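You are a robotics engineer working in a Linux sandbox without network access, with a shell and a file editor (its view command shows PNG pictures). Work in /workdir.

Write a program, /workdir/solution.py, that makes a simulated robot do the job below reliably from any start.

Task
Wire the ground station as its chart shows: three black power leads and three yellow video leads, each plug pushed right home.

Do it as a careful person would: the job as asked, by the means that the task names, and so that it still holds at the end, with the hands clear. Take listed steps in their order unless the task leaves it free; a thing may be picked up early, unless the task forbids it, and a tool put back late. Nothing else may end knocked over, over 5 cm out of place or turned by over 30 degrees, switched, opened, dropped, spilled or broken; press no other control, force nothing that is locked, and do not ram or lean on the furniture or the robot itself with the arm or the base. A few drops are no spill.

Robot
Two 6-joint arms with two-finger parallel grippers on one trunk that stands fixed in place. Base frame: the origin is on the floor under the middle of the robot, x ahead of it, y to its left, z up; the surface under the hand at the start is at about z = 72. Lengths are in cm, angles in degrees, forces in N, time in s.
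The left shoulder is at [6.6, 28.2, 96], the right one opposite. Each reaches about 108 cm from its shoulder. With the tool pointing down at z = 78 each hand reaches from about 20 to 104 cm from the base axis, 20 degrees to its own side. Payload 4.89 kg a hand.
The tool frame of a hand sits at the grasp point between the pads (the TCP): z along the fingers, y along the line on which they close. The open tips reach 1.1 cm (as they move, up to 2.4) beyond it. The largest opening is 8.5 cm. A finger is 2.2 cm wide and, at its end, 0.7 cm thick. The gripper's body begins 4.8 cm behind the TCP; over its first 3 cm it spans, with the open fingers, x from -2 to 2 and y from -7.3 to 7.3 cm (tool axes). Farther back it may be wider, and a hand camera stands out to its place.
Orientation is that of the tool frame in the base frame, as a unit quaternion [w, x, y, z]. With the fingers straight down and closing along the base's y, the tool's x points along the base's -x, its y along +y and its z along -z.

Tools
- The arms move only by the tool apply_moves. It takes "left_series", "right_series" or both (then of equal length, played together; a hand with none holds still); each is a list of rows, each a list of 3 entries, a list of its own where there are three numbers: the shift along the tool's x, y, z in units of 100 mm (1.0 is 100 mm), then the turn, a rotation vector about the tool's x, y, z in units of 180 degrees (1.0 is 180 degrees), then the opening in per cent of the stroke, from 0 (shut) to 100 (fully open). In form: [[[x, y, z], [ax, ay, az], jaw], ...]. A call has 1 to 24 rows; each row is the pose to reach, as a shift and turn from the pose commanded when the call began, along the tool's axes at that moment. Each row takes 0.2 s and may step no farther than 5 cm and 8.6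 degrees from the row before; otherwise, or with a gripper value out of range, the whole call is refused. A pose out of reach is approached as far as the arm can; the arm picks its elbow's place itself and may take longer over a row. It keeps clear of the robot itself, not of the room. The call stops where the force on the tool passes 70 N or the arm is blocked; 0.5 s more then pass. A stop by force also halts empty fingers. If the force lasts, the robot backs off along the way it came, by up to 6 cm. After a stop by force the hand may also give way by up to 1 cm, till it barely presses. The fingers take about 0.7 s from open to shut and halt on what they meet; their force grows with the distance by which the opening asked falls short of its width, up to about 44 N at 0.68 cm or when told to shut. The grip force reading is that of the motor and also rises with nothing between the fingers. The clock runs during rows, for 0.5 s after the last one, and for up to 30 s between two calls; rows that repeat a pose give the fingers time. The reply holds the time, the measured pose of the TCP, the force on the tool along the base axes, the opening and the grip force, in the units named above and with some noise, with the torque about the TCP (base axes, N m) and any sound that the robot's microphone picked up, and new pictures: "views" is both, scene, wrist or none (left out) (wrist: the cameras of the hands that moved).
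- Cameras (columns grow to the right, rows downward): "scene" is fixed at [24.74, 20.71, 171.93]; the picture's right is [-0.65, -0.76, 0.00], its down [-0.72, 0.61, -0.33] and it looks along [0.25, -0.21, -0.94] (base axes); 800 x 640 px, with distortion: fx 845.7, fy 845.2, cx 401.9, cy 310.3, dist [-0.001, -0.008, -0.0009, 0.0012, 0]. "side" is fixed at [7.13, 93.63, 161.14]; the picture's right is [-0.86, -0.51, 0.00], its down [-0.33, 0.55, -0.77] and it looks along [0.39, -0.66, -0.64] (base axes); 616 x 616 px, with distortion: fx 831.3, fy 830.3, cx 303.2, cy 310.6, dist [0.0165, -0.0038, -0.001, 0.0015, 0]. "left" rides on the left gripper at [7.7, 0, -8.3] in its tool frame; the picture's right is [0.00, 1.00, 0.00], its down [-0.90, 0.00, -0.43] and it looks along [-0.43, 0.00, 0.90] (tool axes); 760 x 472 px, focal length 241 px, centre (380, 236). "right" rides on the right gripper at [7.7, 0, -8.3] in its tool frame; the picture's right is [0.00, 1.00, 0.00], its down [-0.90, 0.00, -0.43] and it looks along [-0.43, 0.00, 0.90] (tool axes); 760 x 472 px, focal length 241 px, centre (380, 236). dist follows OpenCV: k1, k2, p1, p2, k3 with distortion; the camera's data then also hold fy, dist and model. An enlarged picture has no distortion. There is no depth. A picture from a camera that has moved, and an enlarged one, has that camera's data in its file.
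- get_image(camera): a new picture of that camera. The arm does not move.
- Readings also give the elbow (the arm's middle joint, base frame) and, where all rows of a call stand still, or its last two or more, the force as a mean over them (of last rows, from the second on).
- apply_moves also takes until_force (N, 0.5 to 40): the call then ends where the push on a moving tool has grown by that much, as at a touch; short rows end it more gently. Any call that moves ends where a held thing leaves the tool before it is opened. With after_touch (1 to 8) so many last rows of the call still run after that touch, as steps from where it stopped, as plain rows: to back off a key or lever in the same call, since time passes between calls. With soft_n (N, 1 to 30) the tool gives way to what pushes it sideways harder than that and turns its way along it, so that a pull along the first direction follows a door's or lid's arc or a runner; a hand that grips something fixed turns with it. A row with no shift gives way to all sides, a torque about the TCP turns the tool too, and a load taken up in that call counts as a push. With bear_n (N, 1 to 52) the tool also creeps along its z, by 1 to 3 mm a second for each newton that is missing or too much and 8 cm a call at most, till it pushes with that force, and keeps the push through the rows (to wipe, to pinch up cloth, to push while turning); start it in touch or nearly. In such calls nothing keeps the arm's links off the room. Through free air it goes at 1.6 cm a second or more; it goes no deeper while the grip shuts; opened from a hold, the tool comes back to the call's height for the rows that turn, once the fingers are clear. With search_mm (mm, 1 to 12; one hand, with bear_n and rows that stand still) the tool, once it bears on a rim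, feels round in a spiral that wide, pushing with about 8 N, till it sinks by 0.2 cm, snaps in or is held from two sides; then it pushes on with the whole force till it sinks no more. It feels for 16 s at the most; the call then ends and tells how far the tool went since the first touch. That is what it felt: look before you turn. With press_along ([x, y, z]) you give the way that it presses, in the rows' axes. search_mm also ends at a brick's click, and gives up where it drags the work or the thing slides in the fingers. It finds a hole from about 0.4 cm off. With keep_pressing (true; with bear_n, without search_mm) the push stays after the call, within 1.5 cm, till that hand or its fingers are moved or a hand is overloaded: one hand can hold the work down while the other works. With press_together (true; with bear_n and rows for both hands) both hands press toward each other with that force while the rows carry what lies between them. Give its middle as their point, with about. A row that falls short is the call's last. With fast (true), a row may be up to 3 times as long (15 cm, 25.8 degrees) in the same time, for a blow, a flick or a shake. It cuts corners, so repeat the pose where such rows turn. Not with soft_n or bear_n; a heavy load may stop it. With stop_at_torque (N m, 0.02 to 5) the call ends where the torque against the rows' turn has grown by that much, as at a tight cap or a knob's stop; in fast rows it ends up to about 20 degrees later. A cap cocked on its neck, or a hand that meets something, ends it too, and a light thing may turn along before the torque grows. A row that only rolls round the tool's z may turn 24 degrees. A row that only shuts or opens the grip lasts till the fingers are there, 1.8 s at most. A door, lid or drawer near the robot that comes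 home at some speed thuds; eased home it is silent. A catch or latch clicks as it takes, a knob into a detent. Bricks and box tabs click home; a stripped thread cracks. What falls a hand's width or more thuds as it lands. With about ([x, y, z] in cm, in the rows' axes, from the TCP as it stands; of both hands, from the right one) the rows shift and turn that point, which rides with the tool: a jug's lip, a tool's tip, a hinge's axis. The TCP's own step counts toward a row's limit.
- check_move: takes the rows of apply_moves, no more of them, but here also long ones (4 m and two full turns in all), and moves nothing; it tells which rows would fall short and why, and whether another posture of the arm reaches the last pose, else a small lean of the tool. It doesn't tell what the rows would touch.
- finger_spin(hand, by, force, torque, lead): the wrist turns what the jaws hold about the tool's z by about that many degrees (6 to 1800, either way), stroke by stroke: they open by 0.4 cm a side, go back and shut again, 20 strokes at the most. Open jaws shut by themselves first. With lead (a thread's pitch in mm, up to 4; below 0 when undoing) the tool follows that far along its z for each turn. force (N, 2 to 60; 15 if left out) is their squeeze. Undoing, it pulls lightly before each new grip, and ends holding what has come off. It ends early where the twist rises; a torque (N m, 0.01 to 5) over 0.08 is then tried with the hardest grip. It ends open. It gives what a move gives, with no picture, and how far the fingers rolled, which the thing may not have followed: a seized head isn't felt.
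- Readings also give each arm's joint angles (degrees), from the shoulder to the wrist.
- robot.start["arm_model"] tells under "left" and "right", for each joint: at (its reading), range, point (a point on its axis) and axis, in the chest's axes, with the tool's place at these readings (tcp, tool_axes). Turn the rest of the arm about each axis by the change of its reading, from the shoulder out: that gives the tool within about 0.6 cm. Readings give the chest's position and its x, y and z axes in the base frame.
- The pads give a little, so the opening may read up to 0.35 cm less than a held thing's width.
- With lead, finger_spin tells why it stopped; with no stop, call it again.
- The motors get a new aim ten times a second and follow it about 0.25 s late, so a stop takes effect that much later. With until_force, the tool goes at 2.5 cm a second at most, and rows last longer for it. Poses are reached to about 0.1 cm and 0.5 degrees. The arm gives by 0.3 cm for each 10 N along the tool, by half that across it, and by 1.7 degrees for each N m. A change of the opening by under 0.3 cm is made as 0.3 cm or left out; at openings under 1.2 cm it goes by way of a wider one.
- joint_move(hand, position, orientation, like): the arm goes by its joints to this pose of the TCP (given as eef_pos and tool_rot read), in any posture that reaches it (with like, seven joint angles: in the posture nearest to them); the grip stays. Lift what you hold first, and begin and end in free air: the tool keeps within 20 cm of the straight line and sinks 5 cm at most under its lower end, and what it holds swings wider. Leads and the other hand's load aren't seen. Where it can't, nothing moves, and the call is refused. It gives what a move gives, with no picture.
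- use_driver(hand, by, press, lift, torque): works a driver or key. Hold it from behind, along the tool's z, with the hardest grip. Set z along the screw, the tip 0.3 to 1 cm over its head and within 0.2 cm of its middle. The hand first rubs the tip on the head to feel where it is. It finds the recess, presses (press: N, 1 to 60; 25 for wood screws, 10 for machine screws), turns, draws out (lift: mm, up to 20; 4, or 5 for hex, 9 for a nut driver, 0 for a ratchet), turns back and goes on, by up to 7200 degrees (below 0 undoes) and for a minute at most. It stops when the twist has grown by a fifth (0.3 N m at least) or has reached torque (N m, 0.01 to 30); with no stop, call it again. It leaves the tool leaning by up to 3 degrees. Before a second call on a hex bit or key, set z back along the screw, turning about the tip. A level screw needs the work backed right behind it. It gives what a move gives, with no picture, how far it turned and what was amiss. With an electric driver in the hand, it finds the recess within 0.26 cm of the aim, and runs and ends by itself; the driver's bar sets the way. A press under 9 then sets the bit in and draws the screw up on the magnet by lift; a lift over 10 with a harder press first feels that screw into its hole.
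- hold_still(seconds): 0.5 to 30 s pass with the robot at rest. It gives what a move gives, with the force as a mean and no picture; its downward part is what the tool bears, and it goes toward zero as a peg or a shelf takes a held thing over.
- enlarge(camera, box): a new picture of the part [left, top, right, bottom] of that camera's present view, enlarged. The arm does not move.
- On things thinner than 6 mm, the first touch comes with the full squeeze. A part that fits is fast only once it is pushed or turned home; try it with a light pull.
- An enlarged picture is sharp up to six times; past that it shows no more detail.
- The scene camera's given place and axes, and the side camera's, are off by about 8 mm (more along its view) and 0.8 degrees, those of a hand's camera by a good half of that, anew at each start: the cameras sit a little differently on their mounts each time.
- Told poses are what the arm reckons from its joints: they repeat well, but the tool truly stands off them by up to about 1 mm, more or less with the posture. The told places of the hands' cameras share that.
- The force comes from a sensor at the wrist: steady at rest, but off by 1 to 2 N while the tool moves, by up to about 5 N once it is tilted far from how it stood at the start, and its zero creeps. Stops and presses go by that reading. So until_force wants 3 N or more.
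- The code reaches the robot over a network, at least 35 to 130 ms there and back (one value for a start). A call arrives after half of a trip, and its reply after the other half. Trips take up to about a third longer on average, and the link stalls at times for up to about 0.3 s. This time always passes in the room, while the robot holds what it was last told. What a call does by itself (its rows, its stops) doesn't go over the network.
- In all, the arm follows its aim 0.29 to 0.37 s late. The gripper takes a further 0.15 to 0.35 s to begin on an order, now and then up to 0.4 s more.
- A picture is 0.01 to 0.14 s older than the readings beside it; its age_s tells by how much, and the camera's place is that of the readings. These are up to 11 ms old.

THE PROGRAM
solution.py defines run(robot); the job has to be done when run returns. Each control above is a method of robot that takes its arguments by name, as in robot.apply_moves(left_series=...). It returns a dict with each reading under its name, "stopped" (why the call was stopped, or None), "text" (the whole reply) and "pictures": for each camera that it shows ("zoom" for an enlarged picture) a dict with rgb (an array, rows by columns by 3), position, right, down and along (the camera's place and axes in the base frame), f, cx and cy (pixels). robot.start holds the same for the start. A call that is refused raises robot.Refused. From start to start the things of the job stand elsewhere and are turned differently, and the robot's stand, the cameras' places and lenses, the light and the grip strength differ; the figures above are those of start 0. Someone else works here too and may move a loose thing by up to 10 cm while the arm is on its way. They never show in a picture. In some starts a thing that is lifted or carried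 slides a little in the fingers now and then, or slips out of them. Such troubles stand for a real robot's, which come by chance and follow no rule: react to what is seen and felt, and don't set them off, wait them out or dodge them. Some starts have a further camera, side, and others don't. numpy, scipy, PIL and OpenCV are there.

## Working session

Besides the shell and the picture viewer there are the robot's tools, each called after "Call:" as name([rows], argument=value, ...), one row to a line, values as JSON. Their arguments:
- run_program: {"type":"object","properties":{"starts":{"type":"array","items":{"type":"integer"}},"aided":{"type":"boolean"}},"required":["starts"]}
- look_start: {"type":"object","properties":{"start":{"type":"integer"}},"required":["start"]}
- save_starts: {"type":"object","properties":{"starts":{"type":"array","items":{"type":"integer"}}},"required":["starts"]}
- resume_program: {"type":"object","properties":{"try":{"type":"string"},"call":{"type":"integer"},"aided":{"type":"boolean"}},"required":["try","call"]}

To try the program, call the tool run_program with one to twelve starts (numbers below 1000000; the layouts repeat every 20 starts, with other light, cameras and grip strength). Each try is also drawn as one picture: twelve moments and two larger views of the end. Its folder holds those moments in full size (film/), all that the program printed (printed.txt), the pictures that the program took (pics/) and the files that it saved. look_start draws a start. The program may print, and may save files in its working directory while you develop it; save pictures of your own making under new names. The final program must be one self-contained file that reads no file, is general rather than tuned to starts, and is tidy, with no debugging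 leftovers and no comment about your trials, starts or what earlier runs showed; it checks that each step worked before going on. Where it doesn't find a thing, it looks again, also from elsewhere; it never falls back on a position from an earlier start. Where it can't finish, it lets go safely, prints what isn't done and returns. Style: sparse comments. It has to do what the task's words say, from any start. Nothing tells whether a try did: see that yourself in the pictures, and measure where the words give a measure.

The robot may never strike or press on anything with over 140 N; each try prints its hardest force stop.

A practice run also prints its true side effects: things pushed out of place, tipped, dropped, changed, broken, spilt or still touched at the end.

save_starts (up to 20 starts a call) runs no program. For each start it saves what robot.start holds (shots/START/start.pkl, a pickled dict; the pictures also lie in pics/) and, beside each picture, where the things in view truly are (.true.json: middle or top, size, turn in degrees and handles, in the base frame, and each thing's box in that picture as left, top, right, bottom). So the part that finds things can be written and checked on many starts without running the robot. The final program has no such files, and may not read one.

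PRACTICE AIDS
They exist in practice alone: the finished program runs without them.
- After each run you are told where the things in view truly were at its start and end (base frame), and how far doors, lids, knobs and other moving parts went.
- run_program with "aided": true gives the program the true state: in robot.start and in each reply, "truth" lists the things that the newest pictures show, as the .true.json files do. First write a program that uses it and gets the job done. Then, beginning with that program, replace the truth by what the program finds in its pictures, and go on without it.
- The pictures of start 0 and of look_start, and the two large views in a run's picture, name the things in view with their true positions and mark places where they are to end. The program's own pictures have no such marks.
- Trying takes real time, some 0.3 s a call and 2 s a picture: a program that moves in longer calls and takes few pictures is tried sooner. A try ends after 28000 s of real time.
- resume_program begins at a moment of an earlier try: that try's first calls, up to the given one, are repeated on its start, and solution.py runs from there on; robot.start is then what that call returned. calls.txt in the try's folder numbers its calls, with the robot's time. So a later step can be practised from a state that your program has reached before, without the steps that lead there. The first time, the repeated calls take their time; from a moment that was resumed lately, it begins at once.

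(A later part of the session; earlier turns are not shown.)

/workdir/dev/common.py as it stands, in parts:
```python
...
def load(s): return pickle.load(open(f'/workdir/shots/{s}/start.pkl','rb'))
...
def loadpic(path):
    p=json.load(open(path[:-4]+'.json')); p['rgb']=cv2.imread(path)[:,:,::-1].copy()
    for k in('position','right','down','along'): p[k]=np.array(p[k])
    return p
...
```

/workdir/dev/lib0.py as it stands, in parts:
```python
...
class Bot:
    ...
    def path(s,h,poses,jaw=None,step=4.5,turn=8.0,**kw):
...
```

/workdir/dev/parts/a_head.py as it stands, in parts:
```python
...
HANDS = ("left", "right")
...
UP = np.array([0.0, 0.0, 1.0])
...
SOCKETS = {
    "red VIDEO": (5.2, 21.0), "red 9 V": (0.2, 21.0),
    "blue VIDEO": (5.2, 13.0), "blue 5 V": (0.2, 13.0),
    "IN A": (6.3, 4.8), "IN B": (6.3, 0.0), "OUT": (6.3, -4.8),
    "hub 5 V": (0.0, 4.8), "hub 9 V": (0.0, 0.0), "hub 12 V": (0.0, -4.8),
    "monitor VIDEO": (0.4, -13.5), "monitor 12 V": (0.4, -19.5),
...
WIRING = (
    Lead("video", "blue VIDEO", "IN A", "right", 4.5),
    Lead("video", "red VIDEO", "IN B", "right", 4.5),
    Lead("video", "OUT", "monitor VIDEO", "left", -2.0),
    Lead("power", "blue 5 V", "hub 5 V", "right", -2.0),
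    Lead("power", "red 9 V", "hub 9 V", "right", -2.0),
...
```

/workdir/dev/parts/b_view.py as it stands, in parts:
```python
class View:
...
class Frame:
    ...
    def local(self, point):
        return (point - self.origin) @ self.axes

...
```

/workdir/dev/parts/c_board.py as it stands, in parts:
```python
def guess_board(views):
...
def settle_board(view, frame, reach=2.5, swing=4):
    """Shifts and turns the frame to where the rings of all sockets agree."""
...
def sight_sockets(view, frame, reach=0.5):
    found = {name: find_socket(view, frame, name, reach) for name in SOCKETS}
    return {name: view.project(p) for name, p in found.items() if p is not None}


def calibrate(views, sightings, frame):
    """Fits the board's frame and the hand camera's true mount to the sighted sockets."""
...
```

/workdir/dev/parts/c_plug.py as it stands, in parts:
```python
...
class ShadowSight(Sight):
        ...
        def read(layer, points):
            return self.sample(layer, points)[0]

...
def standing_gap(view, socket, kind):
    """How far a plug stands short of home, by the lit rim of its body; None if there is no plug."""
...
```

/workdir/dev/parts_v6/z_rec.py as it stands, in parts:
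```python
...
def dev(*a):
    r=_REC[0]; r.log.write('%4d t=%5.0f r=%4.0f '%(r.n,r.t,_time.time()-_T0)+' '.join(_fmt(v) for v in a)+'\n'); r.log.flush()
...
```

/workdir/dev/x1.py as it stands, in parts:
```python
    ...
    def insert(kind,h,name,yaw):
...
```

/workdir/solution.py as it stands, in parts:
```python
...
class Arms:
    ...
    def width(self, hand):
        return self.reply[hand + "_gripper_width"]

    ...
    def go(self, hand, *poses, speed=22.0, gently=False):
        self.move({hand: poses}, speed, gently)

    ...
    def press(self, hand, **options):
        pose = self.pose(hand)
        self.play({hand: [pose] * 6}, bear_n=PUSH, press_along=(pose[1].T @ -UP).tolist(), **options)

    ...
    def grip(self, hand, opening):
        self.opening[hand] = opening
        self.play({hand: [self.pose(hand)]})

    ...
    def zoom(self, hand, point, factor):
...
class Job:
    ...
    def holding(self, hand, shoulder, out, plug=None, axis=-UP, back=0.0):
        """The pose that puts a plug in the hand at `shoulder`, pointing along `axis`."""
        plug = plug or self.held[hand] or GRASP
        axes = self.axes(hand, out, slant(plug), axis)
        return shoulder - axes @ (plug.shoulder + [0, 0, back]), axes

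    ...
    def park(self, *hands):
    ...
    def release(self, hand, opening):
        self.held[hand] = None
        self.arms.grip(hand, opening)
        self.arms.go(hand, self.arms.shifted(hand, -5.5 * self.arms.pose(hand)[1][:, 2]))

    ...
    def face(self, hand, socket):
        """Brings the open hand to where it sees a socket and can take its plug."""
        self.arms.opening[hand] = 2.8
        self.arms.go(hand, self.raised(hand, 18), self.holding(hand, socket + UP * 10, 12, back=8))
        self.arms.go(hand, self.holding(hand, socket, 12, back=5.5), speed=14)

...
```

View /workdir/dev/m0.png

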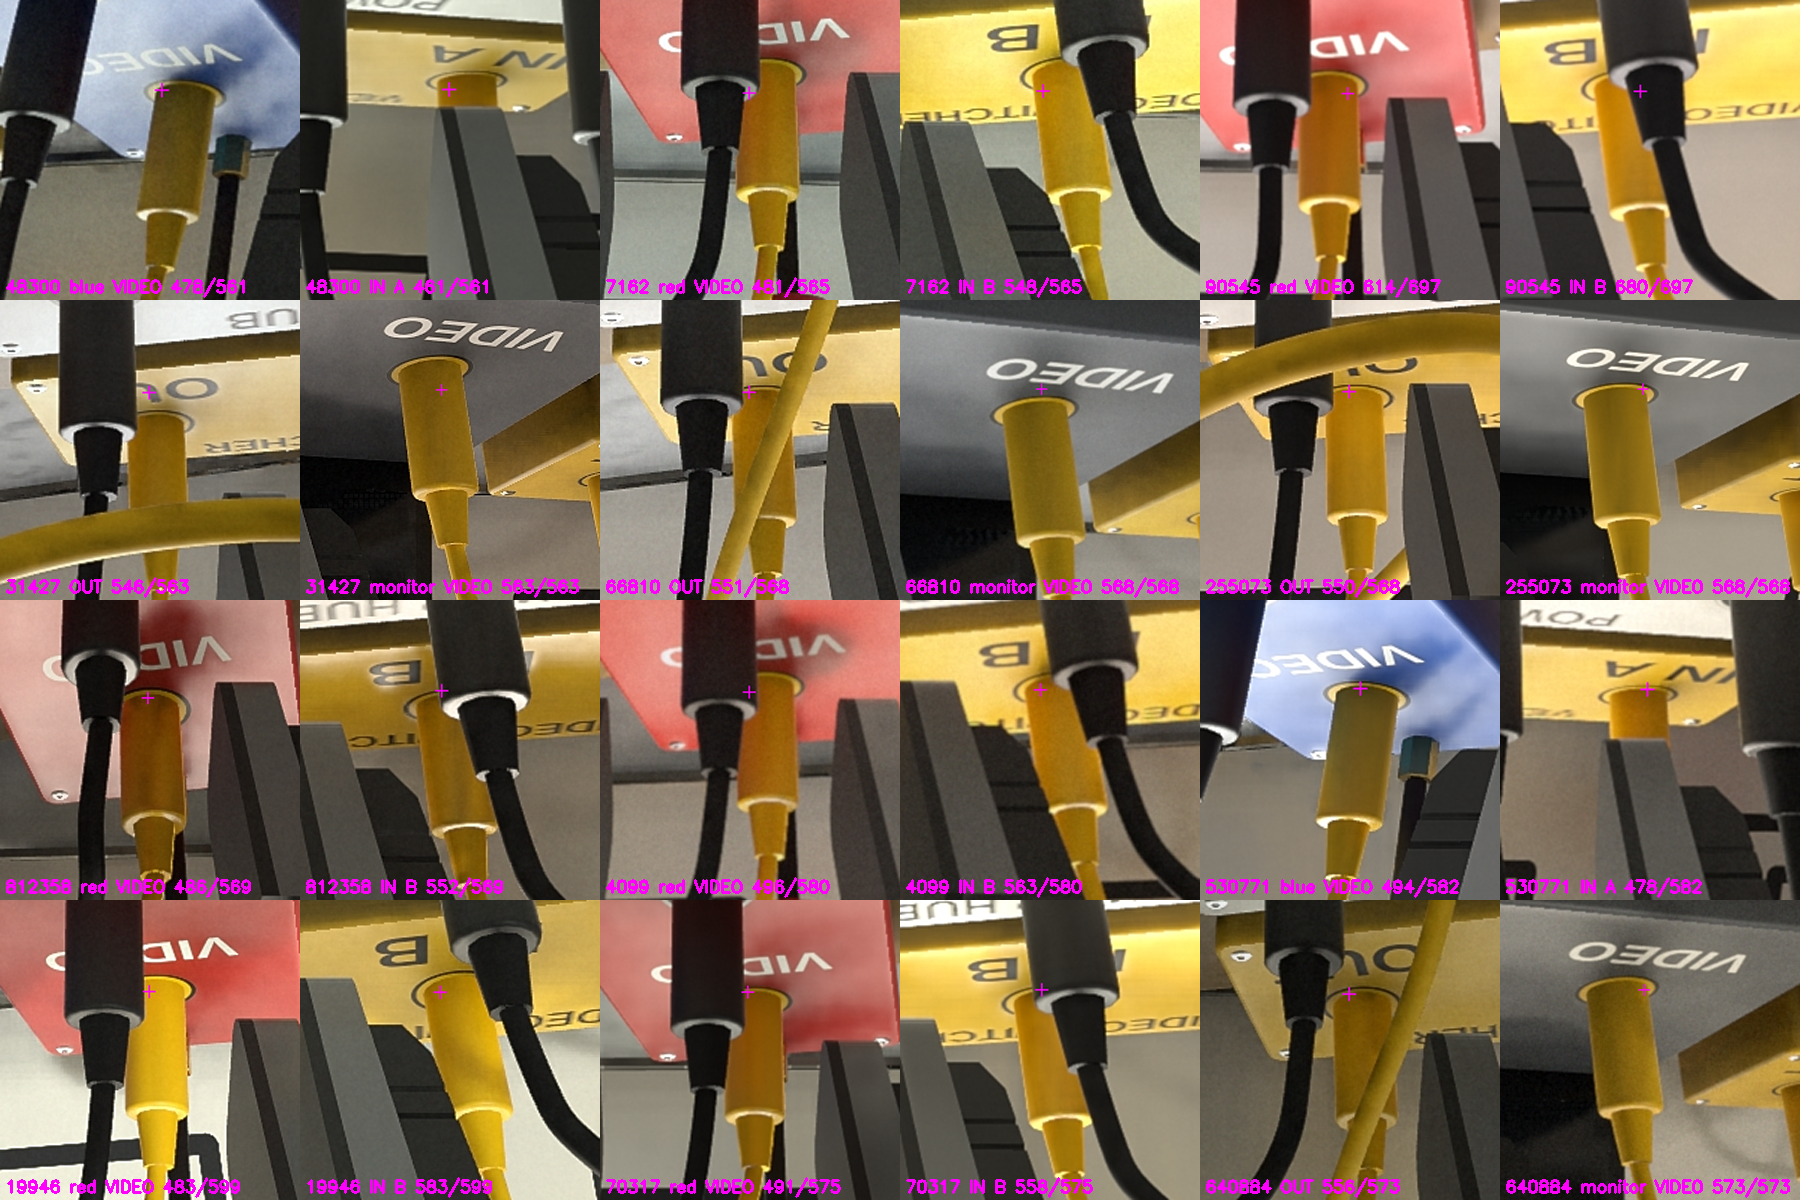

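View /workdir/dev/m1.png

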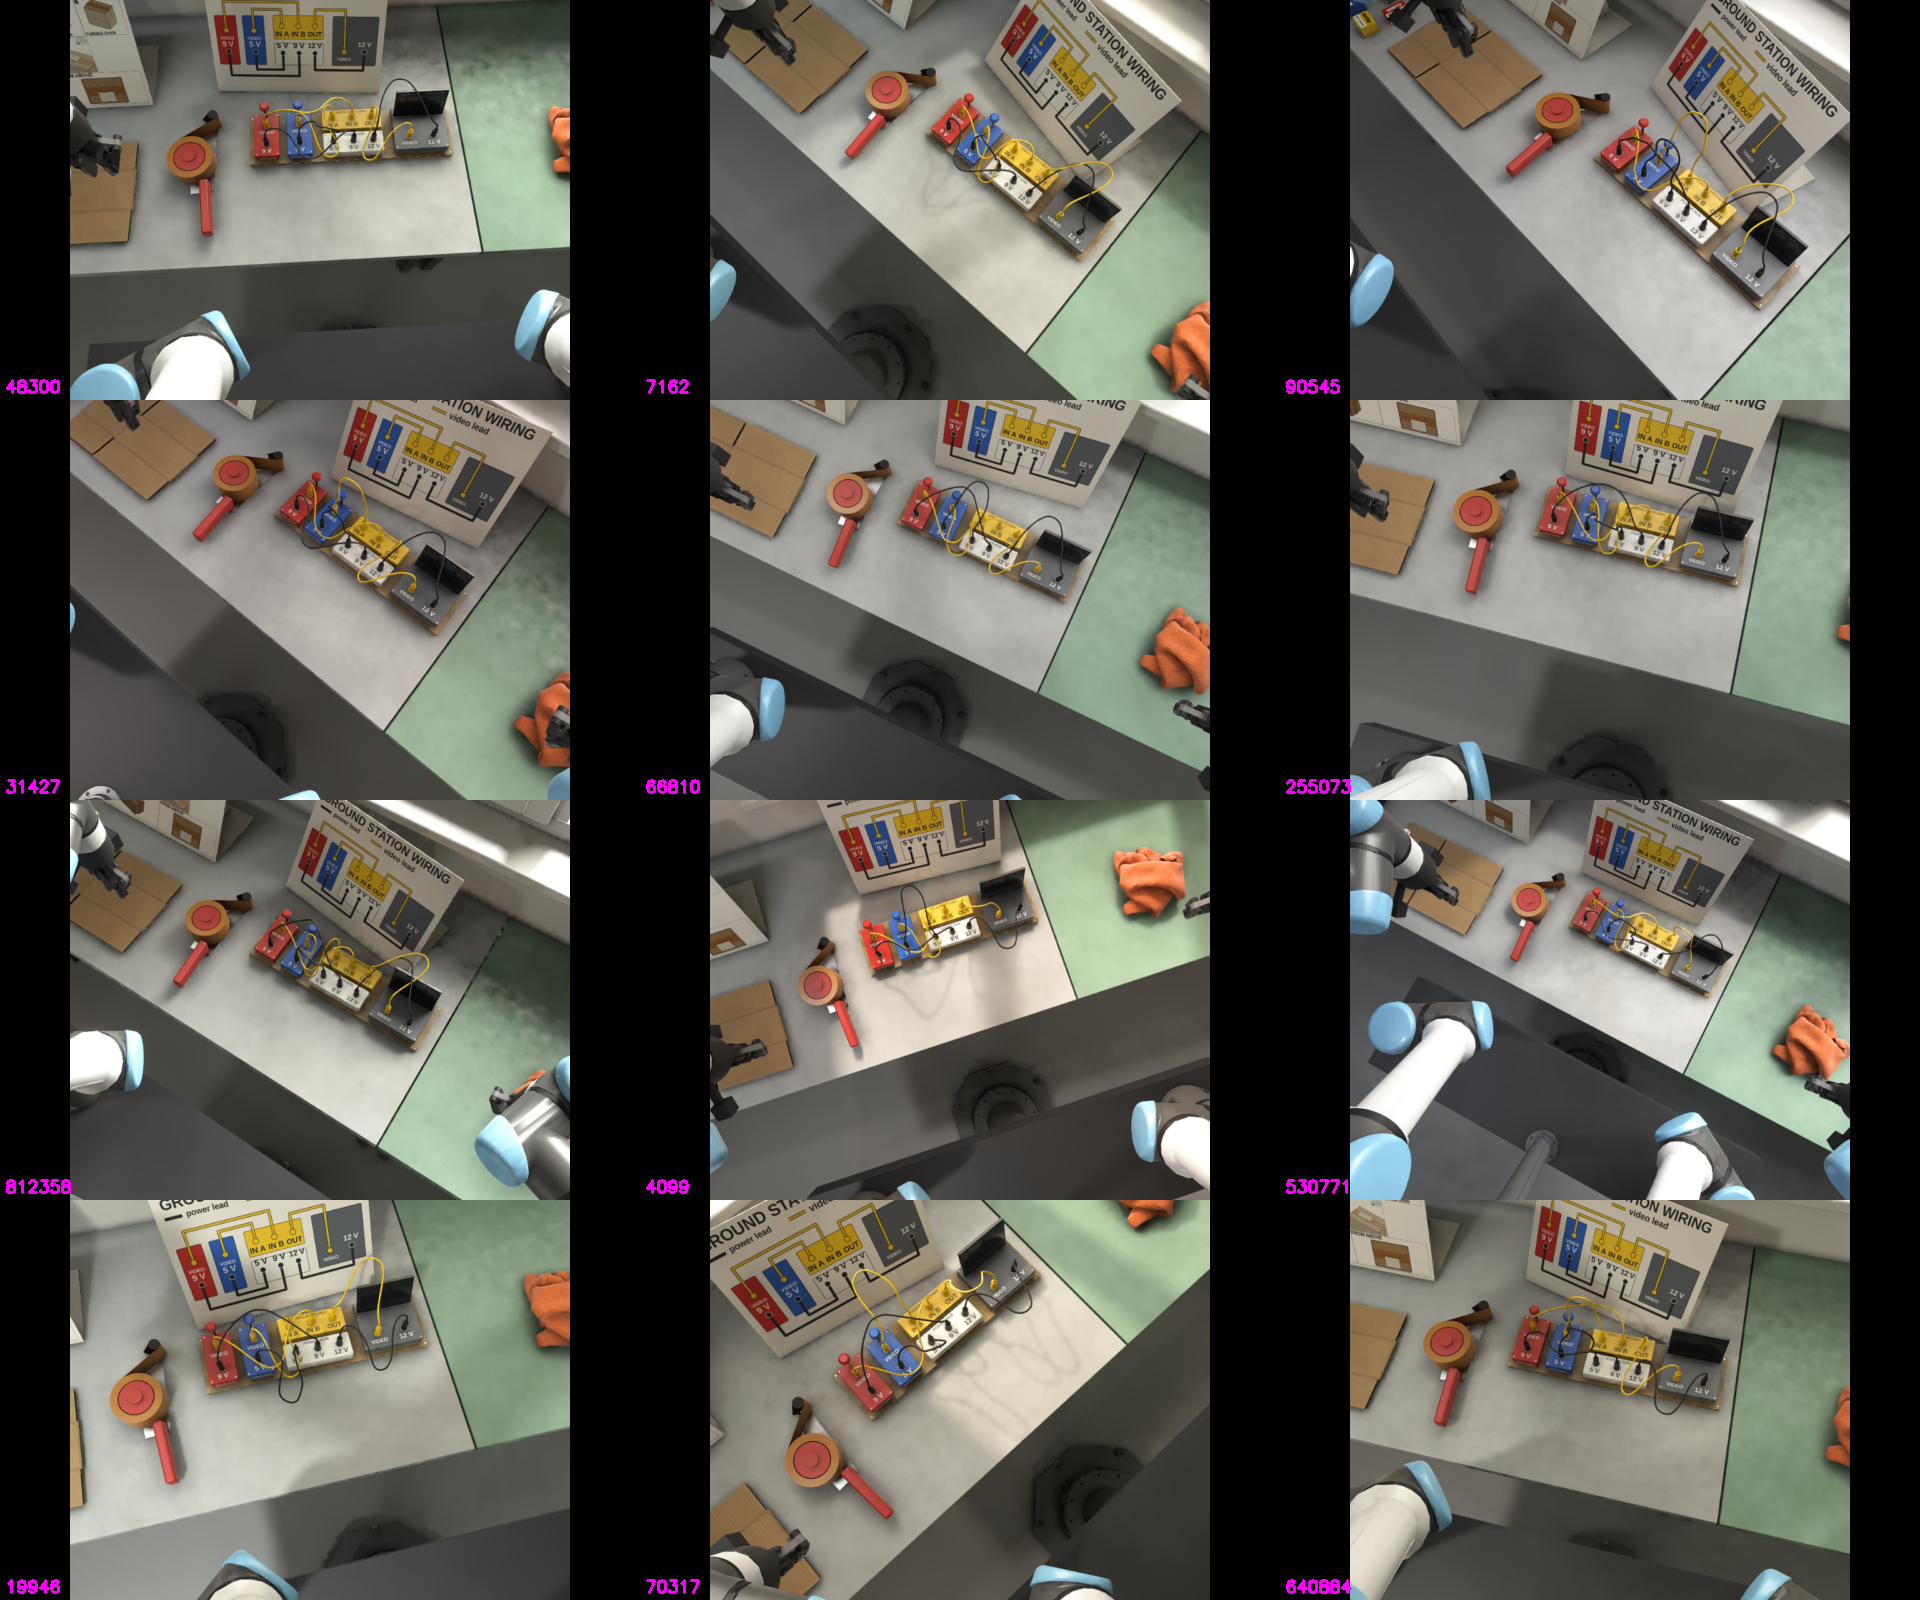

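```bash
cd /workdir && ls runs/028_start19946 runs/025_start106; head -20 runs/028_start19946/calls.txt; cat runs/028_start19946/printed.txt; cat dev/fo.py; cat dev/lev.py; cat dev/res.py; cat dev/parts/z_rec.py; cat dev/odd.sh dev/lg.sh dev/build.sh
```

```text
runs/025_start106:
calls.txt
film
film.png
log.txt
pics
printed.txt
rec.pkl
solution.py

runs/028_start19946:
calls.txt
film
film.png
pics
printed.txt
solution.py
1 5.6 s apply_moves
2 10.1 s apply_moves
3 10.2 s get_image
4 14.3 s apply_moves
5 14.3 s get_image
6 17.0 s apply_moves
7 17.1 s get_image
8 20.1 s apply_moves
9 20.2 s get_image
10 23.3 s apply_moves
11 23.3 s get_image
12 26.1 s apply_moves
13 26.1 s get_image
14 32.3 s apply_moves
15 35.2 s apply_moves
16 39.6 s apply_moves
17 39.7 s get_image
18 43.8 s apply_moves
19 43.8 s get_image
20 46.5 s apply_moves
advance: the lead was held back
import sys; sys.path.insert(0,'dev')
from common import *
exec(''.join(open('dev/parts/'+f).read() for f in('a_head.py','b_view.py')))
R=records(sys.argv[1]); cal=[r[3] for r in R if r[2]=='note:cal'][-1]; h=sys.argv[2]; B=Frame(*cal['boards'][h]); a,b=int(sys.argv[3]),int(sys.argv[4])
for n,tag,name,kw,r in R:
    if a<=n<=b and h+'_eef_pos' in r:
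        print(n,tag,name,{k:(len(v) if 'series' in k else v) for k,v in kw.items() if k not in('press_along','box','camera')},B.local(np.array(r[h+'_eef_pos'])).round(2),np.round(r[h+'_force'],1),r[h+'_gripper_width'],str(r.get('stopped'))[:18])
import sys; sys.path.insert(0,'dev')
from lset import *
import multiprocessing as mp
kind=sys.argv[1]; C=cases(kind); print(len(C),sum(c['close'] for c in C))
cv2.setNumThreads(1)
def one(i):
    c=C[i]; S=ShadowSight(view_of(c)) if kind=='power' else Sight(view_of(c),kind); P=lying_plugs(S,grid_of(c))
    return [(p.shoulder,p.axis,p.score) for p in P]
t=time.time()
with mp.Pool(2) as pool: res=pool.map(one,range(len(C)))
print('time',time.time()-t)
pickle.dump(res,open(f'dev/lev_{kind}_{sys.argv[2]}.pkl','wb'))
off=-1.4 if kind=='power' else -1.2
for close in (False,True):
    n=top=rec=tot=0; ts=[];fs=[];bad=[]
    for i,(c,P) in enumerate(zip(C,res)):
        if c['close']!=close or min(p[2] for p in c['T'])<70: continue
        allT=[p for k,p,t in c['plugs'] if k==kind]
        hit=[min(np.linalg.norm((s+off*a-p)[:2]) for p in allT)<0.42 for s,a,_ in P]
        n+=1; ok=bool(hit and hit[0]); top+=ok
        if not ok: bad.append(i)
        tot+=len(c['T']); rec+=sum(any(np.linalg.norm((s+off*a-p)[:2])<0.42 for s,a,_ in P) for p in c['T'])
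        ts+=[p[2] for p,h in zip(P,hit) if h]; fs+=[p[2] for p,h in zip(P,hit) if not h]
    print('close' if close else 'wide',f'top {top}/{n} recall {rec}/{tot} false {len(fs)}','true',np.percentile(ts,[1,5,25,50,90]).round(2),'false',np.percentile(fs or [0],[50,90,99,100]).round(2)); print('  bad',bad)
import sys; sys.path.insert(0,'dev')
from common import *
import os
run,snip=sys.argv[1:3]
os.system('dev/build.sh')
cal=[r[3] for r in records(run) if r[2]=='note:cal'][-1]
s=open('solution.py').read()
s+=f'''

def run(robot):
    robot=Rec(robot); job=Job(robot); arms=job.arms
    arms.mount={{h:np.array(v) for h,v in { {h:v.tolist() for h,v in cal['mount'].items()} }.items()}}
    job.boards={{h:Frame(*v) for h,v in { {h:(v[0].tolist(),v[1]) for h,v in cal['boards'].items()} }.items()}}
    job.board=job.boards['right']
    note('cal', mount=arms.mount, boards={{h: (b.origin, b.yaw) for h, b in job.boards.items()}})
    for h in HANDS:
        if arms.width(h)<1.5: arms.opening[h]=0
    def truth(cam='scene'):
        r=robot.get_image(camera=cam); T=r['truth']; T=T['things'] if isinstance(T,dict) else T
        dev('truth',[(t['name'][0],job.board.local(np.array(t['centre'])),t['tilt']) for t in T if 'plug' in t['name'] and t['centre'][2]>73.5])
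    def experiment():
'''+''.join('        '+l for l in open(snip))+'''
    try: experiment()
    except Trouble as t: dev('TROUBLE',t)
'''
open('solution.py','w').write(s)


import pickle as _pk, time as _time, sys as _sys
_REC=[None]; _T0=_time.time()
def _fmt(v):
    if isinstance(v,np.ndarray): return '['+' '.join('%.2f'%x for x in v.ravel())+']'
    if isinstance(v,(float,np.floating)): return '%.2f'%v
    if isinstance(v,(list,tuple)): return '('+', '.join(_fmt(x) for x in v)+')'
    return str(v)
def dev(*a):
    r=_REC[0]; r.log.write('%4d t=%5.0f r=%4.0f '%(r.n,r.t,_time.time()-_T0)+' '.join(_fmt(v) for v in a)+'\n'); r.log.flush()
def note(name,**kw): _REC[0].note(name,**kw)
class Rec:
    def __init__(s, robot):
        _REC[0]=s; s.r=robot; s.start=robot.start; s.Refused=robot.Refused; s.n=0; s.t=0; s.tag=''; s.f=open('rec.pkl','wb'); s.log=open('log.txt','w'); s.put('start',{},robot.start)
    def put(s,name,kw,r):
        d={k:v for k,v in r.items() if k!='pictures'}
        d['pictures']={c:{**p,'rgb':cv2.imencode('.jpg',np.asarray(p['rgb']),[cv2.IMWRITE_JPEG_QUALITY,97,cv2.IMWRITE_JPEG_SAMPLING_FACTOR,cv2.IMWRITE_JPEG_SAMPLING_FACTOR_444])[1]} for c,p in r.get('pictures',{}).items()}
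        _pk.dump((s.n,s.tag,name,kw,d),s.f); s.f.flush()
    def note(s,name,**kw): _pk.dump((s.n,s.tag,'note:'+name,kw,{'pictures':{}}),s.f); s.f.flush()
    def __getattr__(s,name):
        fn=getattr(s.r,name)
        def call(**kw):
            f=_sys._getframe(1); tag=''
            while f and not tag:
                if type(f.f_locals.get('self')).__name__=='Job': tag=f.f_code.co_name
                f=f.f_back
            s.tag=tag
            r=fn(**kw); s.n+=1; s.t=r.get('t',s.t); s.put(name,kw,r)
            extra=[l for l in r['text'].split('\n') if not l.startswith(('left_','right_','chest','t:','left joints','right joints')) and l.strip()]
            if extra and name not in('get_image','enlarge'): dev('   [%s]'%tag,' | '.join(e.replace('; the commanded pose is now the measured one','')[:110] for e in extra))
            return r
        return call
#!/bin/bash
# odd.sh RUNPREFIX : unusual events in all starts of a run
for d in /workdir/runs/$1*; do r=$(basename $d); echo "== $r"; grep -v 'tool went since' $d/log.txt | sed 's/ r= *[0-9]*//; s/t= */t=/' | awk '/ close /{n++; if ($NF<0.5 || /\] \[[^]]*0\.[2-9][0-9][^]]*\] [0-9.]+$/) print; next} / hanging /{h++; next} / grasp /{ if ($(NF-1)<0.6 || /\[[^]]*0\.[3-9][0-9][^]]*\]/) print; next} /socket .* None/{print; next} /\[seat\] stopped in row [12] /{next} / search /{next} /table|pinched| socket |LEAD|survey|heard: (a )?snap/{next} / pushed .*True/{next} / gap .* (-0\.[01][0-9]|0\.0[0-8])$/{next} {print} END{print "close",n,"hanging",h}' | cut -c1-${2:-130}; done
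#!/bin/bash
# lg.sh RUN from to : condensed log
awk -v a=${2:-0} -v b=${3:-99999} '$1>=a && $1<=b' /workdir/runs/$1*/log.txt | grep -v 'tool went since' | sed 's/ r= *[0-9]*//; s/t= */t=/' | cut -c1-${4:-150}
#!/bin/bash
cd /workdir/dev/parts
if [ "$1" = final ]; then cat a_head.py b_view.py c_board.py c_plug.py d_arms.py e_job.py | grep -v '#DEV' > /workdir/solution.py
else cat a_head.py b_view.py c_board.py c_plug.py d_arms.py e_job.py z_rec.py > /workdir/solution.py; fi
python -m py_compile /workdir/solution.py && wc -l /workdir/solution.py
```

```bash
cd /workdir && ls runs | sed 's/_start.*//' | sort | uniq -c | tr '\n' ' '; echo; grep -H -E '\[(rise|pick)\] stopped' runs/02[2-5]*/log.txt | sed 's/ r= *[0-9]*//' | cut -c1-170; cat dev/sh.py; cat dev/common.py; df -h /workdir | tail -1
```

```text
      1 002       1 003       1 004       1 005       1 006       1 007       1 008       2 009       2 010       1 011       4 012       6 013       1 014      12 015       1 016       1 017       1 018       1 019      12 020       1 021       1 022      12 023       1 024      12 025       1 026      12 027      12 028 
runs/023_start37/log.txt: 343 t=  747    [rise] stopped in row 13 (left hand): the force on the tool changed by as much as was asked; the commanded pose now l
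runs/025_start106/log.txt: 360 t=  796    [rise] stopped in row 13 (left hand): the force on the tool changed by as much as was asked; the commanded pose now l
runs/025_start106/log.txt: 380 t=  853    [pick] stopped in row 10 (right hand): the force on the tool changed by as much as was asked; the commanded pose now 
import sys; sys.path.insert(0,'dev')
from common import *
run=sys.argv[1]; cols=int(sys.argv[2]); W=int(sys.argv[3]); sel=sys.argv[4:]
R=records(run); ims=[];names=[]
for n,tag,name,kw,r in R:
    for c,p in r['pictures'].items():
        ok=False
        for s in sel:
            if s[0].isdigit():
                a,_,b=s.partition('-'); ok|=int(a)<=n<=int(b or a)
            else: ok|= s==tag or s==tag+':'+c
        if ok: ims.append(dec(p)['rgb']); names.append(f'{n} {tag} {c}')
print(names); tile(ims,cols,W,names=names)
import pickle, json, numpy as np, cv2
def load(s): return pickle.load(open(f'/workdir/shots/{s}/start.pkl','rb'))
def proj(p,P):
    P=np.asarray(P,float); d=P-np.asarray(p['position'])
    z=d@np.asarray(p['along']); x=(d@np.asarray(p['right']))/z; y=(d@np.asarray(p['down']))/z
    if p.get('dist') is not None:
        k1,k2,p1,p2,k3=p['dist']; r2=x*x+y*y; k=1+k1*r2+k2*r2*r2+k3*r2**3
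        x,y=x*k+2*p1*x*y+p2*(r2+2*x*x), y*k+p1*(r2+2*y*y)+2*p2*x*y
    return np.stack([x*p['f']+p['cx'],y*p.get('fy',p['f'])+p['cy']],-1)
def ortho(p,x0,x1,y0,y1,z,res):
    xs=np.arange(x1,x0,-res); ys=np.arange(y1,y0,-res)
    X,Y=np.meshgrid(xs,ys,indexing='ij')
    uv=proj(p,np.stack([X,Y,np.full_like(X,z)],-1)).astype(np.float32)
    return cv2.remap(p['rgb'],uv[...,0],uv[...,1],cv2.INTER_CUBIC)
def things(s):
    out=[]
    for c in ('scene','side','left','right'):
        try: t=json.load(open(f'/workdir/shots/{s}/pics/000_{c}.true.json'))['things']
        except FileNotFoundError: continue
        for a in t:
            if not any(b['name']==a['name'] and b['centre']==a['centre'] for b in out): out.append(a)
    return out
def loadpic(path):
    p=json.load(open(path[:-4]+'.json')); p['rgb']=cv2.imread(path)[:,:,::-1].copy()
    for k in('position','right','down','along'): p[k]=np.array(p[k])
    return p
def records(run):
    import glob
    f=open(glob.glob(f'/workdir/runs/{run}*/rec.pkl')[0],'rb'); out=[]
    while True:
        try: out.append(pickle.load(f))
        except (EOFError,pickle.UnpicklingError): break
    return out
def dec(p): return {**p,'rgb':cv2.imdecode(p['rgb'],1)}
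def true_things(r):
    t=r.get('truth') or []
    return t['things'] if isinstance(t,dict) else t
def tile(ims,cols,W,H=None,names=None,out='/workdir/dev/m0.png'):
    H=H or int(W*0.63); o=[]
    for k,im in enumerate(ims):
        im=np.clip(im,0,255).astype(np.uint8)
        if im.ndim==2: im=np.dstack([im]*3)
        s=min(W/im.shape[1],H/im.shape[0]); im=cv2.resize(im,None,fx=s,fy=s,interpolation=cv2.INTER_AREA)[:H,:W,::-1]
        c=np.zeros((H,W,3),np.uint8); c[:im.shape[0],:im.shape[1]]=im
        if names: cv2.putText(c,str(names[k]),(5,H-8),0,0.55,(255,0,255),2)
        o.append(c)
    while len(o)%cols: o.append(np.zeros_like(o[0]))
    cv2.imwrite(out,np.vstack([np.hstack(o[i:i+cols]) for i in range(0,len(o),cols)]))
def draw(view,plugs,outline,im=None,col=(255,0,255)):
    im=view.rgb.copy() if im is None else im
    for p in plugs:
        pts,_=outline(p.shoulder[None],p.axis[None],view.place)
        for q in view.project(pts[0]): cv2.circle(im,(int(round(q[0]*8)),int(round(q[1]*8))),int(8*max(1,view.focal[0]/500)),col,-1,cv2.LINE_AA,3)
        q=view.project(p.at(1.5)); cv2.putText(im,'%.2f'%p.score,(int(q[0]),int(q[1])),0,0.5,col,1)
    return im
/dev/vda        252G  9.2G   72G  12% /
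```

```bash
cd /workdir && grep -n -i -E 'stop|force' runs/028_start19946/calls.txt | head -40; tail -3 runs/028_start19946/calls.txt; cat dev/parts/c_board.py
```

```text
543 1225.4 s apply_moves
544 1227.5 s apply_moves
545 1232.8 s apply_moves


def guess_board(views):
    cell = 0.5
    xs, ys = np.arange(15, 115, cell), np.arange(-70, 70, cell)
    points = Frame([0, 0, TABLE_Z + PANEL_HEIGHT], 0).grid(xs, ys)
    maps = dict.fromkeys(BOXES, 0)
    for view in views:
        image, seen = view.warp(points)
        for colour, amount in hues(image).items():
            maps[colour] = maps[colour] + amount * seen / len(views)
    span = np.arange(-30, 30.1, cell)
    best = (-np.inf, None)
    for yaw in range(-45, 46, 3):
        local = Frame([0, 0, 0], -yaw).grid(span, span)
        score = 0
        for colour, (x0, x1, y0, y1) in BOXES.items():
            outside = np.maximum(np.maximum(x0 - local[..., 0], local[..., 0] - x1),
                                 np.maximum(y0 - local[..., 1], local[..., 1] - y1))
            box, rim = outside < 0, (outside > 1) & (outside < 4)
            kernel = (box / box.sum() - rim / rim.sum()).astype(np.float32)
            match = cv2.filter2D(maps[colour].astype(np.float32), -1, kernel, borderType=cv2.BORDER_CONSTANT)
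            score = score + np.sqrt(np.maximum(match, 0)) / len(BOXES)
        if score.max() > best[0]:
            i, j = peak(score)
            best = (score.max(), Frame([xs[0] + i * cell, ys[0] + j * cell, TABLE_Z + PANEL_HEIGHT], yaw))
    return best


def ring_map(view, frame, x, y, reach, cell):
    """How much of the pattern round each place near (x, y) is a ring of a socket's size."""
    pad = int(np.ceil(1.15 / cell))
    n = int(np.ceil(reach / cell))
    span = np.arange(-n - pad, n + pad + 1) * cell
    image, seen = view.warp(frame.grid(x + span, y + span))
    image = blur(np.log(image + 25), 0.06 / cell)
    gx, gy = (g / cell for g in np.gradient(image, axis=(0, 1)))
    energy = (gx * gx + gy * gy).mean(-1)
    dx, dy = np.mgrid[-pad:pad + 1, -pad:pad + 1] * cell
    radius = np.maximum(np.hypot(dx, dy), cell)
    round_part = total = 0
    for r in np.arange(0.62, 0.96, 0.08):
        ring = np.exp(-0.5 * ((radius - r) / 0.05) ** 2)
        ring /= ring.sum()
        outward = cv2.filter2D(gx, -1, ring * dx / radius) + cv2.filter2D(gy, -1, ring * dy / radius)
        round_part = round_part + (outward ** 2).mean(-1)
        total = total + cv2.filter2D(energy, -1, ring) + 0.01
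    whole = ndimage.minimum_filter(seen, 2 * pad - 1)
    return (round_part / total * whole)[pad:-pad, pad:-pad]


def find_socket(view, frame, name, reach=0.5):
    cell = 0.04
    x, y = SOCKETS[name]
    score = ring_map(view, frame, x, y, reach, cell)
    offset = (peak(score) - len(score) // 2) * cell
    if score.max() < 0.4 or np.abs(offset).max() > reach - cell:
        return None
    return frame.at(x + offset[0], y + offset[1])


def settle_board(view, frame, reach=2.5, swing=4):
    """Shifts and turns the frame to where the rings of all sockets agree."""
    cell = 0.1
    places = np.array(list(SOCKETS.values()))
    maps = [ndimage.maximum_filter(ring_map(view, frame, x, y, reach + 2, cell) ** 2, 3) for x, y in places]
    n, middle = int(reach / cell), len(maps[0]) // 2
    best = (-np.inf, None)
    for yaw in np.arange(-swing, swing + 0.1, 0.5):
        shifts = np.rint((places @ about_z(yaw)[:2, :2].T - places) / cell).astype(int) + middle
        score = blur(sum(m[i - n:i + n + 1, j - n:j + n + 1] for m, (i, j) in zip(maps, shifts)), 1)
        if score.max() > best[0]:
            best = (score.max(), Frame(frame.at(*(peak(score) - n) * cell), frame.yaw + yaw))
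    return best[1]


def sight_sockets(view, frame, reach=0.5):
    found = {name: find_socket(view, frame, name, reach) for name in SOCKETS}
    return {name: view.project(p) for name, p in found.items() if p is not None}


def calibrate(views, sightings, frame):
    """Fits the board's frame and the hand camera's true mount to the sighted sockets."""
    def errors(v):
        board = Frame(v[:3], v[3])
        out = []
        for view, seen in zip(views, sightings):
            view.set_mount(v[4:])
            for name, pixel in seen.items():
                out.append((view.project(board.at(*SOCKETS[name])) - pixel) * 241 / view.focal[0])
        return np.concatenate(out + [v[4:7] * 0.8, v[7:] * 50])

    start = np.concatenate([frame.origin, [frame.yaw], np.zeros(6)])
    fit = least_squares(errors, start, loss="soft_l1", f_scale=0.5, x_scale="jac")
    misfit = np.median(np.abs(errors(fit.x)[:-6]))
    return Frame(fit.x[:3], fit.x[3]), fit.x[4:], misfit
```

```bash
cd /workdir && awk '$1>=395{printf "%s:%s:%s  ", $1,$2,substr($4,1,3)} END{print ""}' runs/028_start19946/calls.txt; ls runs/028_start19946/pics/*.png | sed 's/.*\///' | tr '\n' ' '; echo; cat runs/028_start19946/pics/599_zoom.json; cat dev/parts/b_view.py
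```

```text
395:878.8:app  396:878.9:enl  397:879.8:app  398:881.4:app  399:881.5:enl  400:887.0:app  401:888.2:app  402:891.4:app  403:892.8:app  404:894.3:app  405:894.3:enl  406:900.9:app  407:902.0:app  408:903.1:app  409:904.1:app  410:905.1:app  411:906.3:app  412:912.6:app  413:913.9:app  414:914.9:app  415:915.0:enl  416:920.7:app  417:922.8:app  418:928.2:app  419:931.1:app  420:935.6:app  421:937.0:app  422:937.1:enl  423:943.7:app  424:944.7:app  425:945.8:app  426:947.0:app  427:948.8:app  428:949.7:app  429:951.6:app  430:952.6:app  431:952.7:enl  432:958.4:app  433:960.6:app  434:965.5:app  435:971.5:app  436:975.0:app  437:975.0:enl  438:980.8:app  439:982.9:app  440:982.9:enl  441:984.9:app  442:986.0:app  443:987.8:app  444:989.1:app  445:990.1:app  446:995.7:app  447:1000.3:app  448:1005.8:app  449:1006.6:app  450:1007.9:app  451:1009.0:app  452:1014.6:app  453:1017.3:app  454:1018.9:hol  455:1024.7:app  456:1026.6:app  457:1026.6:enl  458:1032.4:app  459:1035.9:app  460:1041.2:app  461:1041.2:enl  462:1046.3:app  463:1052.0:app  464:1056.7:app  465:1056.7:enl  466:1058.7:app  467:1059.8:app  468:1061.6:app  469:1062.9:app  470:1064.0:app  471:1069.5:app  472:1075.6:app  473:1081.0:app  474:1082.9:app  475:1088.4:app  476:1093.8:app  477:1098.7:app  478:1099.8:app  479:1103.3:hol  480:1103.4:enl  481:1105.3:app  482:1105.3:enl  483:1107.2:app  484:1107.3:enl  485:1109.3:app  486:1109.3:enl  487:1110.2:app  488:1111.7:app  489:1111.8:enl  490:1115.5:app  491:1119.0:app  492:1120.4:app  493:1121.5:app  494:1124.2:app  495:1127.7:hol  496:1127.7:enl  497:1129.6:app  498:1129.7:enl  499:1131.6:app  500:1131.6:enl  501:1137.5:app  502:1140.5:app  503:1144.1:hol  504:1144.2:enl  505:1146.0:app  506:1146.1:enl  507:1148.0:app  508:1148.0:enl  509:1150.0:app  510:1150.1:enl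  511:1151.0:app  512:1152.6:app  513:1152.7:enl  514:1158.2:app  515:1161.7:app  516:1164.8:app  517:1166.2:app  518:1167.7:app  519:1167.7:enl  520:1174.3:app  521:1175.4:app  522:1176.4:app  523:1178.3:app  524:1179.2:app  525:1181.5:app  526:1182.5:app  527:1182.6:enl  528:1188.3:app  529:1190.3:app  530:1195.8:app  531:1199.5:app  532:1204.0:app  533:1205.4:app  534:1205.5:enl  535:1212.1:app  536:1213.1:app  537:1214.2:app  538:1216.1:app  539:1216.9:app  540:1218.6:app  541:1219.7:app  542:1219.7:enl  543:1225.4:app  544:1227.5:app  545:1232.8:app  
000_left.png 000_right.png 000_scene.png 000_side.png 004_left.png 007_left.png 009_left.png 012_left.png 014_left.png 017_left.png 023_right.png 025_right.png 028_right.png 030_right.png 033_right.png 035_right.png 042_zoom.png 046_zoom.png 067_zoom.png 070_zoom.png 072_zoom.png 074_zoom.png 077_zoom.png 086_zoom.png 088_zoom.png 090_zoom.png 093_zoom.png 096_zoom.png 103_zoom.png 112_zoom.png 121_zoom.png 130_zoom.png 139_zoom.png 142_zoom.png 160_zoom.png 162_zoom.png 164_zoom.png 166_zoom.png 170_zoom.png 178_zoom.png 180_zoom.png 182_zoom.png 184_zoom.png 187_zoom.png 194_zoom.png 206_zoom.png 214_zoom.png 222_zoom.png 229_zoom.png 233_zoom.png 249_zoom.png 251_zoom.png 254_zoom.png 256_zoom.png 259_zoom.png 266_zoom.png 268_zoom.png 270_zoom.png 273_zoom.png 276_zoom.png 282_zoom.png 291_zoom.png 298_zoom.png 307_zoom.png 315_zoom.png 318_zoom.png 334_zoom.png 336_zoom.png 338_zoom.png 340_zoom.png 343_zoom.png 351_zoom.png 353_zoom.png 355_zoom.png 357_zoom.png 360_zoom.png 366_zoom.png 376_zoom.png 383_zoom.png 393_zoom.png 398_zoom.png 406_zoom.png 408_zoom.png 424_zoom.png 426_zoom.png 428_zoom.png 430_zoom.png 433_zoom.png 440_zoom.png 442_zoom.png 444_zoom.png 446_zoom.png 449_zoom.png 456_zoom.png 466_zoom.png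 474_zoom.png 483_zoom.png 489_zoom.png 492_zoom.png 510_zoom.png 515_zoom.png 519_zoom.png 535_zoom.png 537_zoom.png 539_zoom.png 541_zoom.png 544_zoom.png 551_zoom.png 553_zoom.png 555_zoom.png 559_zoom.png 561_zoom.png 563_zoom.png 565_zoom.png 568_zoom.png 575_zoom.png 583_zoom.png 590_zoom.png 599_zoom.png 
{"position": [46.68, -12.99, 85.58], "right": [-0.2085, 0.978, 0.0001], "down": [0.5528, 0.1178, 0.825], "along": [0.8068, 0.172, -0.5652], "f": 725.0, "cx": 378.5, "cy": 162.4, "age_s": 0.043}

class View:
    def __init__(self, picture, mount=None):
        self.rgb = np.asarray(picture["rgb"])
        self.told_place = np.array(picture["position"], float)
        self.told_axes = np.stack([picture[k] for k in ("right", "down", "along")], 1).astype(float)
        self.focal = np.array([picture["f"], picture.get("fy", picture["f"])])
        self.centre = np.array([picture["cx"], picture["cy"]])
        self.dist = picture.get("dist")
        self.set_mount(np.zeros(6) if mount is None else mount)

    def set_mount(self, mount):
        self.place = self.told_place + self.told_axes @ mount[:3]
        self.axes = self.told_axes @ turn(mount[3:])

    def project(self, points):
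        q = (np.asarray(points) - self.place) @ self.axes
        xy = q[..., :2] / np.maximum(q[..., 2:], 1e-3)
        if self.dist is not None:
            k1, k2, p1, p2, k3 = self.dist
            x, y = xy[..., 0], xy[..., 1]
            r2 = np.minimum(x * x + y * y, 1.5)
            k = 1 + r2 * (k1 + r2 * (k2 + r2 * k3))
            xy = np.stack([x * k + 2 * p1 * x * y + p2 * (r2 + 2 * x * x),
                           y * k + p1 * (r2 + 2 * y * y) + 2 * p2 * x * y], -1)
        return xy * self.focal + self.centre - PIXEL_OFFSET

    def ray(self, pixel):
        return unit(self.axes @ np.append((pixel + PIXEL_OFFSET - self.centre) / self.focal, 1.0))

    def inside(self, pixels, margin=0):
        h, w = self.rgb.shape[:2]
        u, v = pixels[..., 0], pixels[..., 1]
        return (u >= margin) & (u <= w - 1 - margin) & (v >= margin) & (v <= h - 1 - margin)

    def warp(self, points):
        """Colours at a 2-d grid of points in space, and which of them are in the picture."""
        uv = np.clip(self.project(points), -10, 1e4).astype(np.float32)
        image = cv2.remap(self.rgb, uv[..., 0], uv[..., 1], cv2.INTER_LINEAR, borderMode=cv2.BORDER_REPLICATE)
        return image.astype(np.float32), self.inside(uv)


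class Frame:
    def __init__(self, origin, yaw):
        self.origin, self.yaw = np.array(origin, float), float(yaw)
        self.axes = about_z(yaw)

    def at(self, x, y, z=0.0):
        return self.origin + np.stack(np.broadcast_arrays(x, y, z), -1) @ self.axes.T

    def local(self, point):
        return (point - self.origin) @ self.axes

    def grid(self, xs, ys, z=0.0):
        return self.at(xs[:, None], ys[None, :], z)


def blur(image, sigma):
    return cv2.GaussianBlur(image, (0, 0), sigma)


def disc(radius):
    n = int(radius)
    return (np.hypot(*np.mgrid[-n:n + 1, -n:n + 1]) <= radius).astype(np.uint8)


def line_field(image, coarsest, spread, faint):
    """Sharp edges as complex numbers at twice their normals' angle, so that light and dark sides count alike."""
    down, right = np.gradient(image - blur(image, coarsest))
    slope = right + 1j * down
    lines = slope ** 2 / (np.abs(slope) ** 2 + faint ** 2)
    return blur(lines.real, spread) + 1j * blur(lines.imag, spread)


def peak(score):
    """Place of a map's maximum, to a fraction of a cell."""
    i, j = np.unravel_index(np.argmax(score), score.shape)
    place = np.array([i, j], float)
    for k, line, n in ((0, score[:, j], i), (1, score[i], j)):
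        if 0 < n < len(line) - 1:
            a, b, c = line[n - 1:n + 2]
            place[k] += 0.5 * (a - c) / min(a - 2 * b + c, -1e-12)
    return place


def hues(image):
    r, g, b = np.moveaxis(image, -1, 0)
    top = image.max(-1) + 15.0
    return {"red": np.clip((r - np.maximum(g, b)) / top * 4 - 0.8, 0, 1),
            "blue": np.clip((b - np.maximum(r, g)) / top * 6 - 0.6, 0, 1),
            "yellow": np.clip((np.minimum(r, g * 1.15) - b) / top * 5 - 1.5, 0, 1)
            * np.clip((g / (r + 5) - 0.58) * 10, 0, 1)}
```

```bash
cd /workdir && cat > dev/res2.py <<'E'
# like res.py, for a run of the final build: the calibration is redone from its pictures
import sys,glob,os; sys.path.insert(0,'dev')
from common import *
exec(''.join(open('dev/parts/'+f).read() for f in('a_head.py','b_view.py','c_board.py','c_plug.py')))
run,snip=sys.argv[1:3]
cache=f'dev/cal_{run}.pkl'
if not os.path.exists(cache):
    d=f'runs/{run}/pics/'
    board=guess_board([View(loadpic(d+f'000_{c}.png')) for c in('scene',)+HANDS])[1]
    cal={'mount':{},'boards':{}}
    for h in HANDS:
        views=[View(loadpic(f)) for f in sorted(glob.glob(d+f'*_{h}.png'))[1:7]]
        S=[sight_sockets(v,settle_board(v,board)) for v in views]
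        keep=[i for i,s in enumerate(S) if len(s)>=4]
        board,m,mis=calibrate([views[i] for i in keep],[S[i] for i in keep],board)
        print(h,[len(s) for s in S],board.origin,board.yaw,mis)
        cal['mount'][h]=m; cal['boards'][h]=(board.origin,board.yaw)
    pickle.dump(cal,open(cache,'wb'))
cal=pickle.load(open(cache,'rb'))
src=open('dev/res.py').read()
src=src[src.index("s=open('solution.py')"):]
os.system('dev/build.sh'); exec(src)
E
cat > dev/sn_a.py <<'E'
job.seated=set(SOCKETS)
def tr(cam):
    r=robot.get_image(camera=cam); T=r['truth']; T=T['things'] if isinstance(T,dict) else T
    for t in T:
        if 'plug' in t['name'] and abs(job.board.local(np.array(t['centre']))[0])<2: dev('   T',t['name'],job.board.local(np.array(t['centre'])),{k:v for k,v in t.items() if k not in('name','centre','box')})
tr('scene')
for lead in WIRING[3:]:
    for hand in HANDS:
        socket=job.socket(hand,lead); job.face(hand,socket)
        dev('gap',getattr(lead,hand),standing_gap(arms.zoom(hand,socket+UP*2,3),socket,'power'))
        if lead is WIRING[3]:
            arms.zoom(hand,socket+UP*1.5,6)
            arms.go(hand,*(job.holding(hand,socket+UP*0.1,12,back=b) for b in(3,0)),speed=10)
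            arms.zoom(hand,socket+UP*1.5,4)
            arms.grip(hand,0); dev('width',arms.width(hand)); tr(hand)
            arms.zoom(hand,socket+UP*1.5,4)
            arms.press(hand); dev('pressed',arms.reply[hand+'_force']); tr(hand)
            job.release(hand,2.8)
            dev('gap',getattr(lead,hand),standing_gap(arms.zoom(hand,socket+UP*2,3),socket,'power'))
            arms.zoom(hand,socket+UP*1.5,6); tr(hand)
        job.park(hand)
tr('scene')
E
python dev/res2.py 028_start19946 dev/sn_a.py && tail -50 solution.py | head -30
```

```text
1279 /workdir/solution.py
left [10, 7, 9, 10, 10, 10] [60.30027429  9.54995925 75.38726138] -0.03255669819480224 0.09861447274356805
right [12, 10, 11, 11, 9, 8] [60.47082076  9.47882925 75.53865072] -0.1757058850591663 0.09669078104378667
        def call(**kw):
            f=_sys._getframe(1); tag=''
            while f and not tag:
                if type(f.f_locals.get('self')).__name__=='Job': tag=f.f_code.co_name
                f=f.f_back
            s.tag=tag
            r=fn(**kw); s.n+=1; s.t=r.get('t',s.t); s.put(name,kw,r)
            extra=[l for l in r['text'].split('\n') if not l.startswith(('left_','right_','chest','t:','left joints','right joints')) and l.strip()]
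            if extra and name not in('get_image','enlarge'): dev('   [%s]'%tag,' | '.join(e.replace('; the commanded pose is now the measured one','')[:110] for e in extra))
            return r
        return call


def run(robot):
    robot=Rec(robot); job=Job(robot); arms=job.arms
    arms.mount={h:np.array(v) for h,v in {'left': [-0.14284840344002536, 0.07314147155341039, 0.6573318268888475, 0.0020034513631752154, 0.00485785598898019, 0.0029555525025171973], 'right': [-0.6953715425027103, 0.024729625319713285, -0.40703347385011157, -0.0030699165915928674, -0.004983033732198681, 0.00461915639964518]}.items()}
    job.boards={h:Frame(*v) for h,v in {'left': ([60.30027428963136, 9.54995925000771, 75.38726137997922], -0.03255669819480224), 'right': ([60.47082076464405, 9.478829247408163, 75.53865072316141], -0.1757058850591663)}.items()}
    job.board=job.boards['right']
    note('cal', mount=arms.mount, boards={h: (b.origin, b.yaw) for h, b in job.boards.items()})
    for h in HANDS:
        if arms.width(h)<1.5: arms.opening[h]=0
    def truth(cam='scene'):
        r=robot.get_image(camera=cam); T=r['truth']; T=T['things'] if isinstance(T,dict) else T
        dev('truth',[(t['name'][0],job.board.local(np.array(t['centre'])),t['tilt']) for t in T if 'plug' in t['name'] and t['centre'][2]>73.5])
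    def experiment():
        job.seated=set(SOCKETS)
        def tr(cam):
            r=robot.get_image(camera=cam); T=r['truth']; T=T['things'] if isinstance(T,dict) else T
            for t in T:
                if 'plug' in t['name'] and abs(job.board.local(np.array(t['centre']))[0])<2: dev('   T',t['name'],job.board.local(np.array(t['centre'])),{k:v for k,v in t.items() if k not in('name','centre','box')})
```

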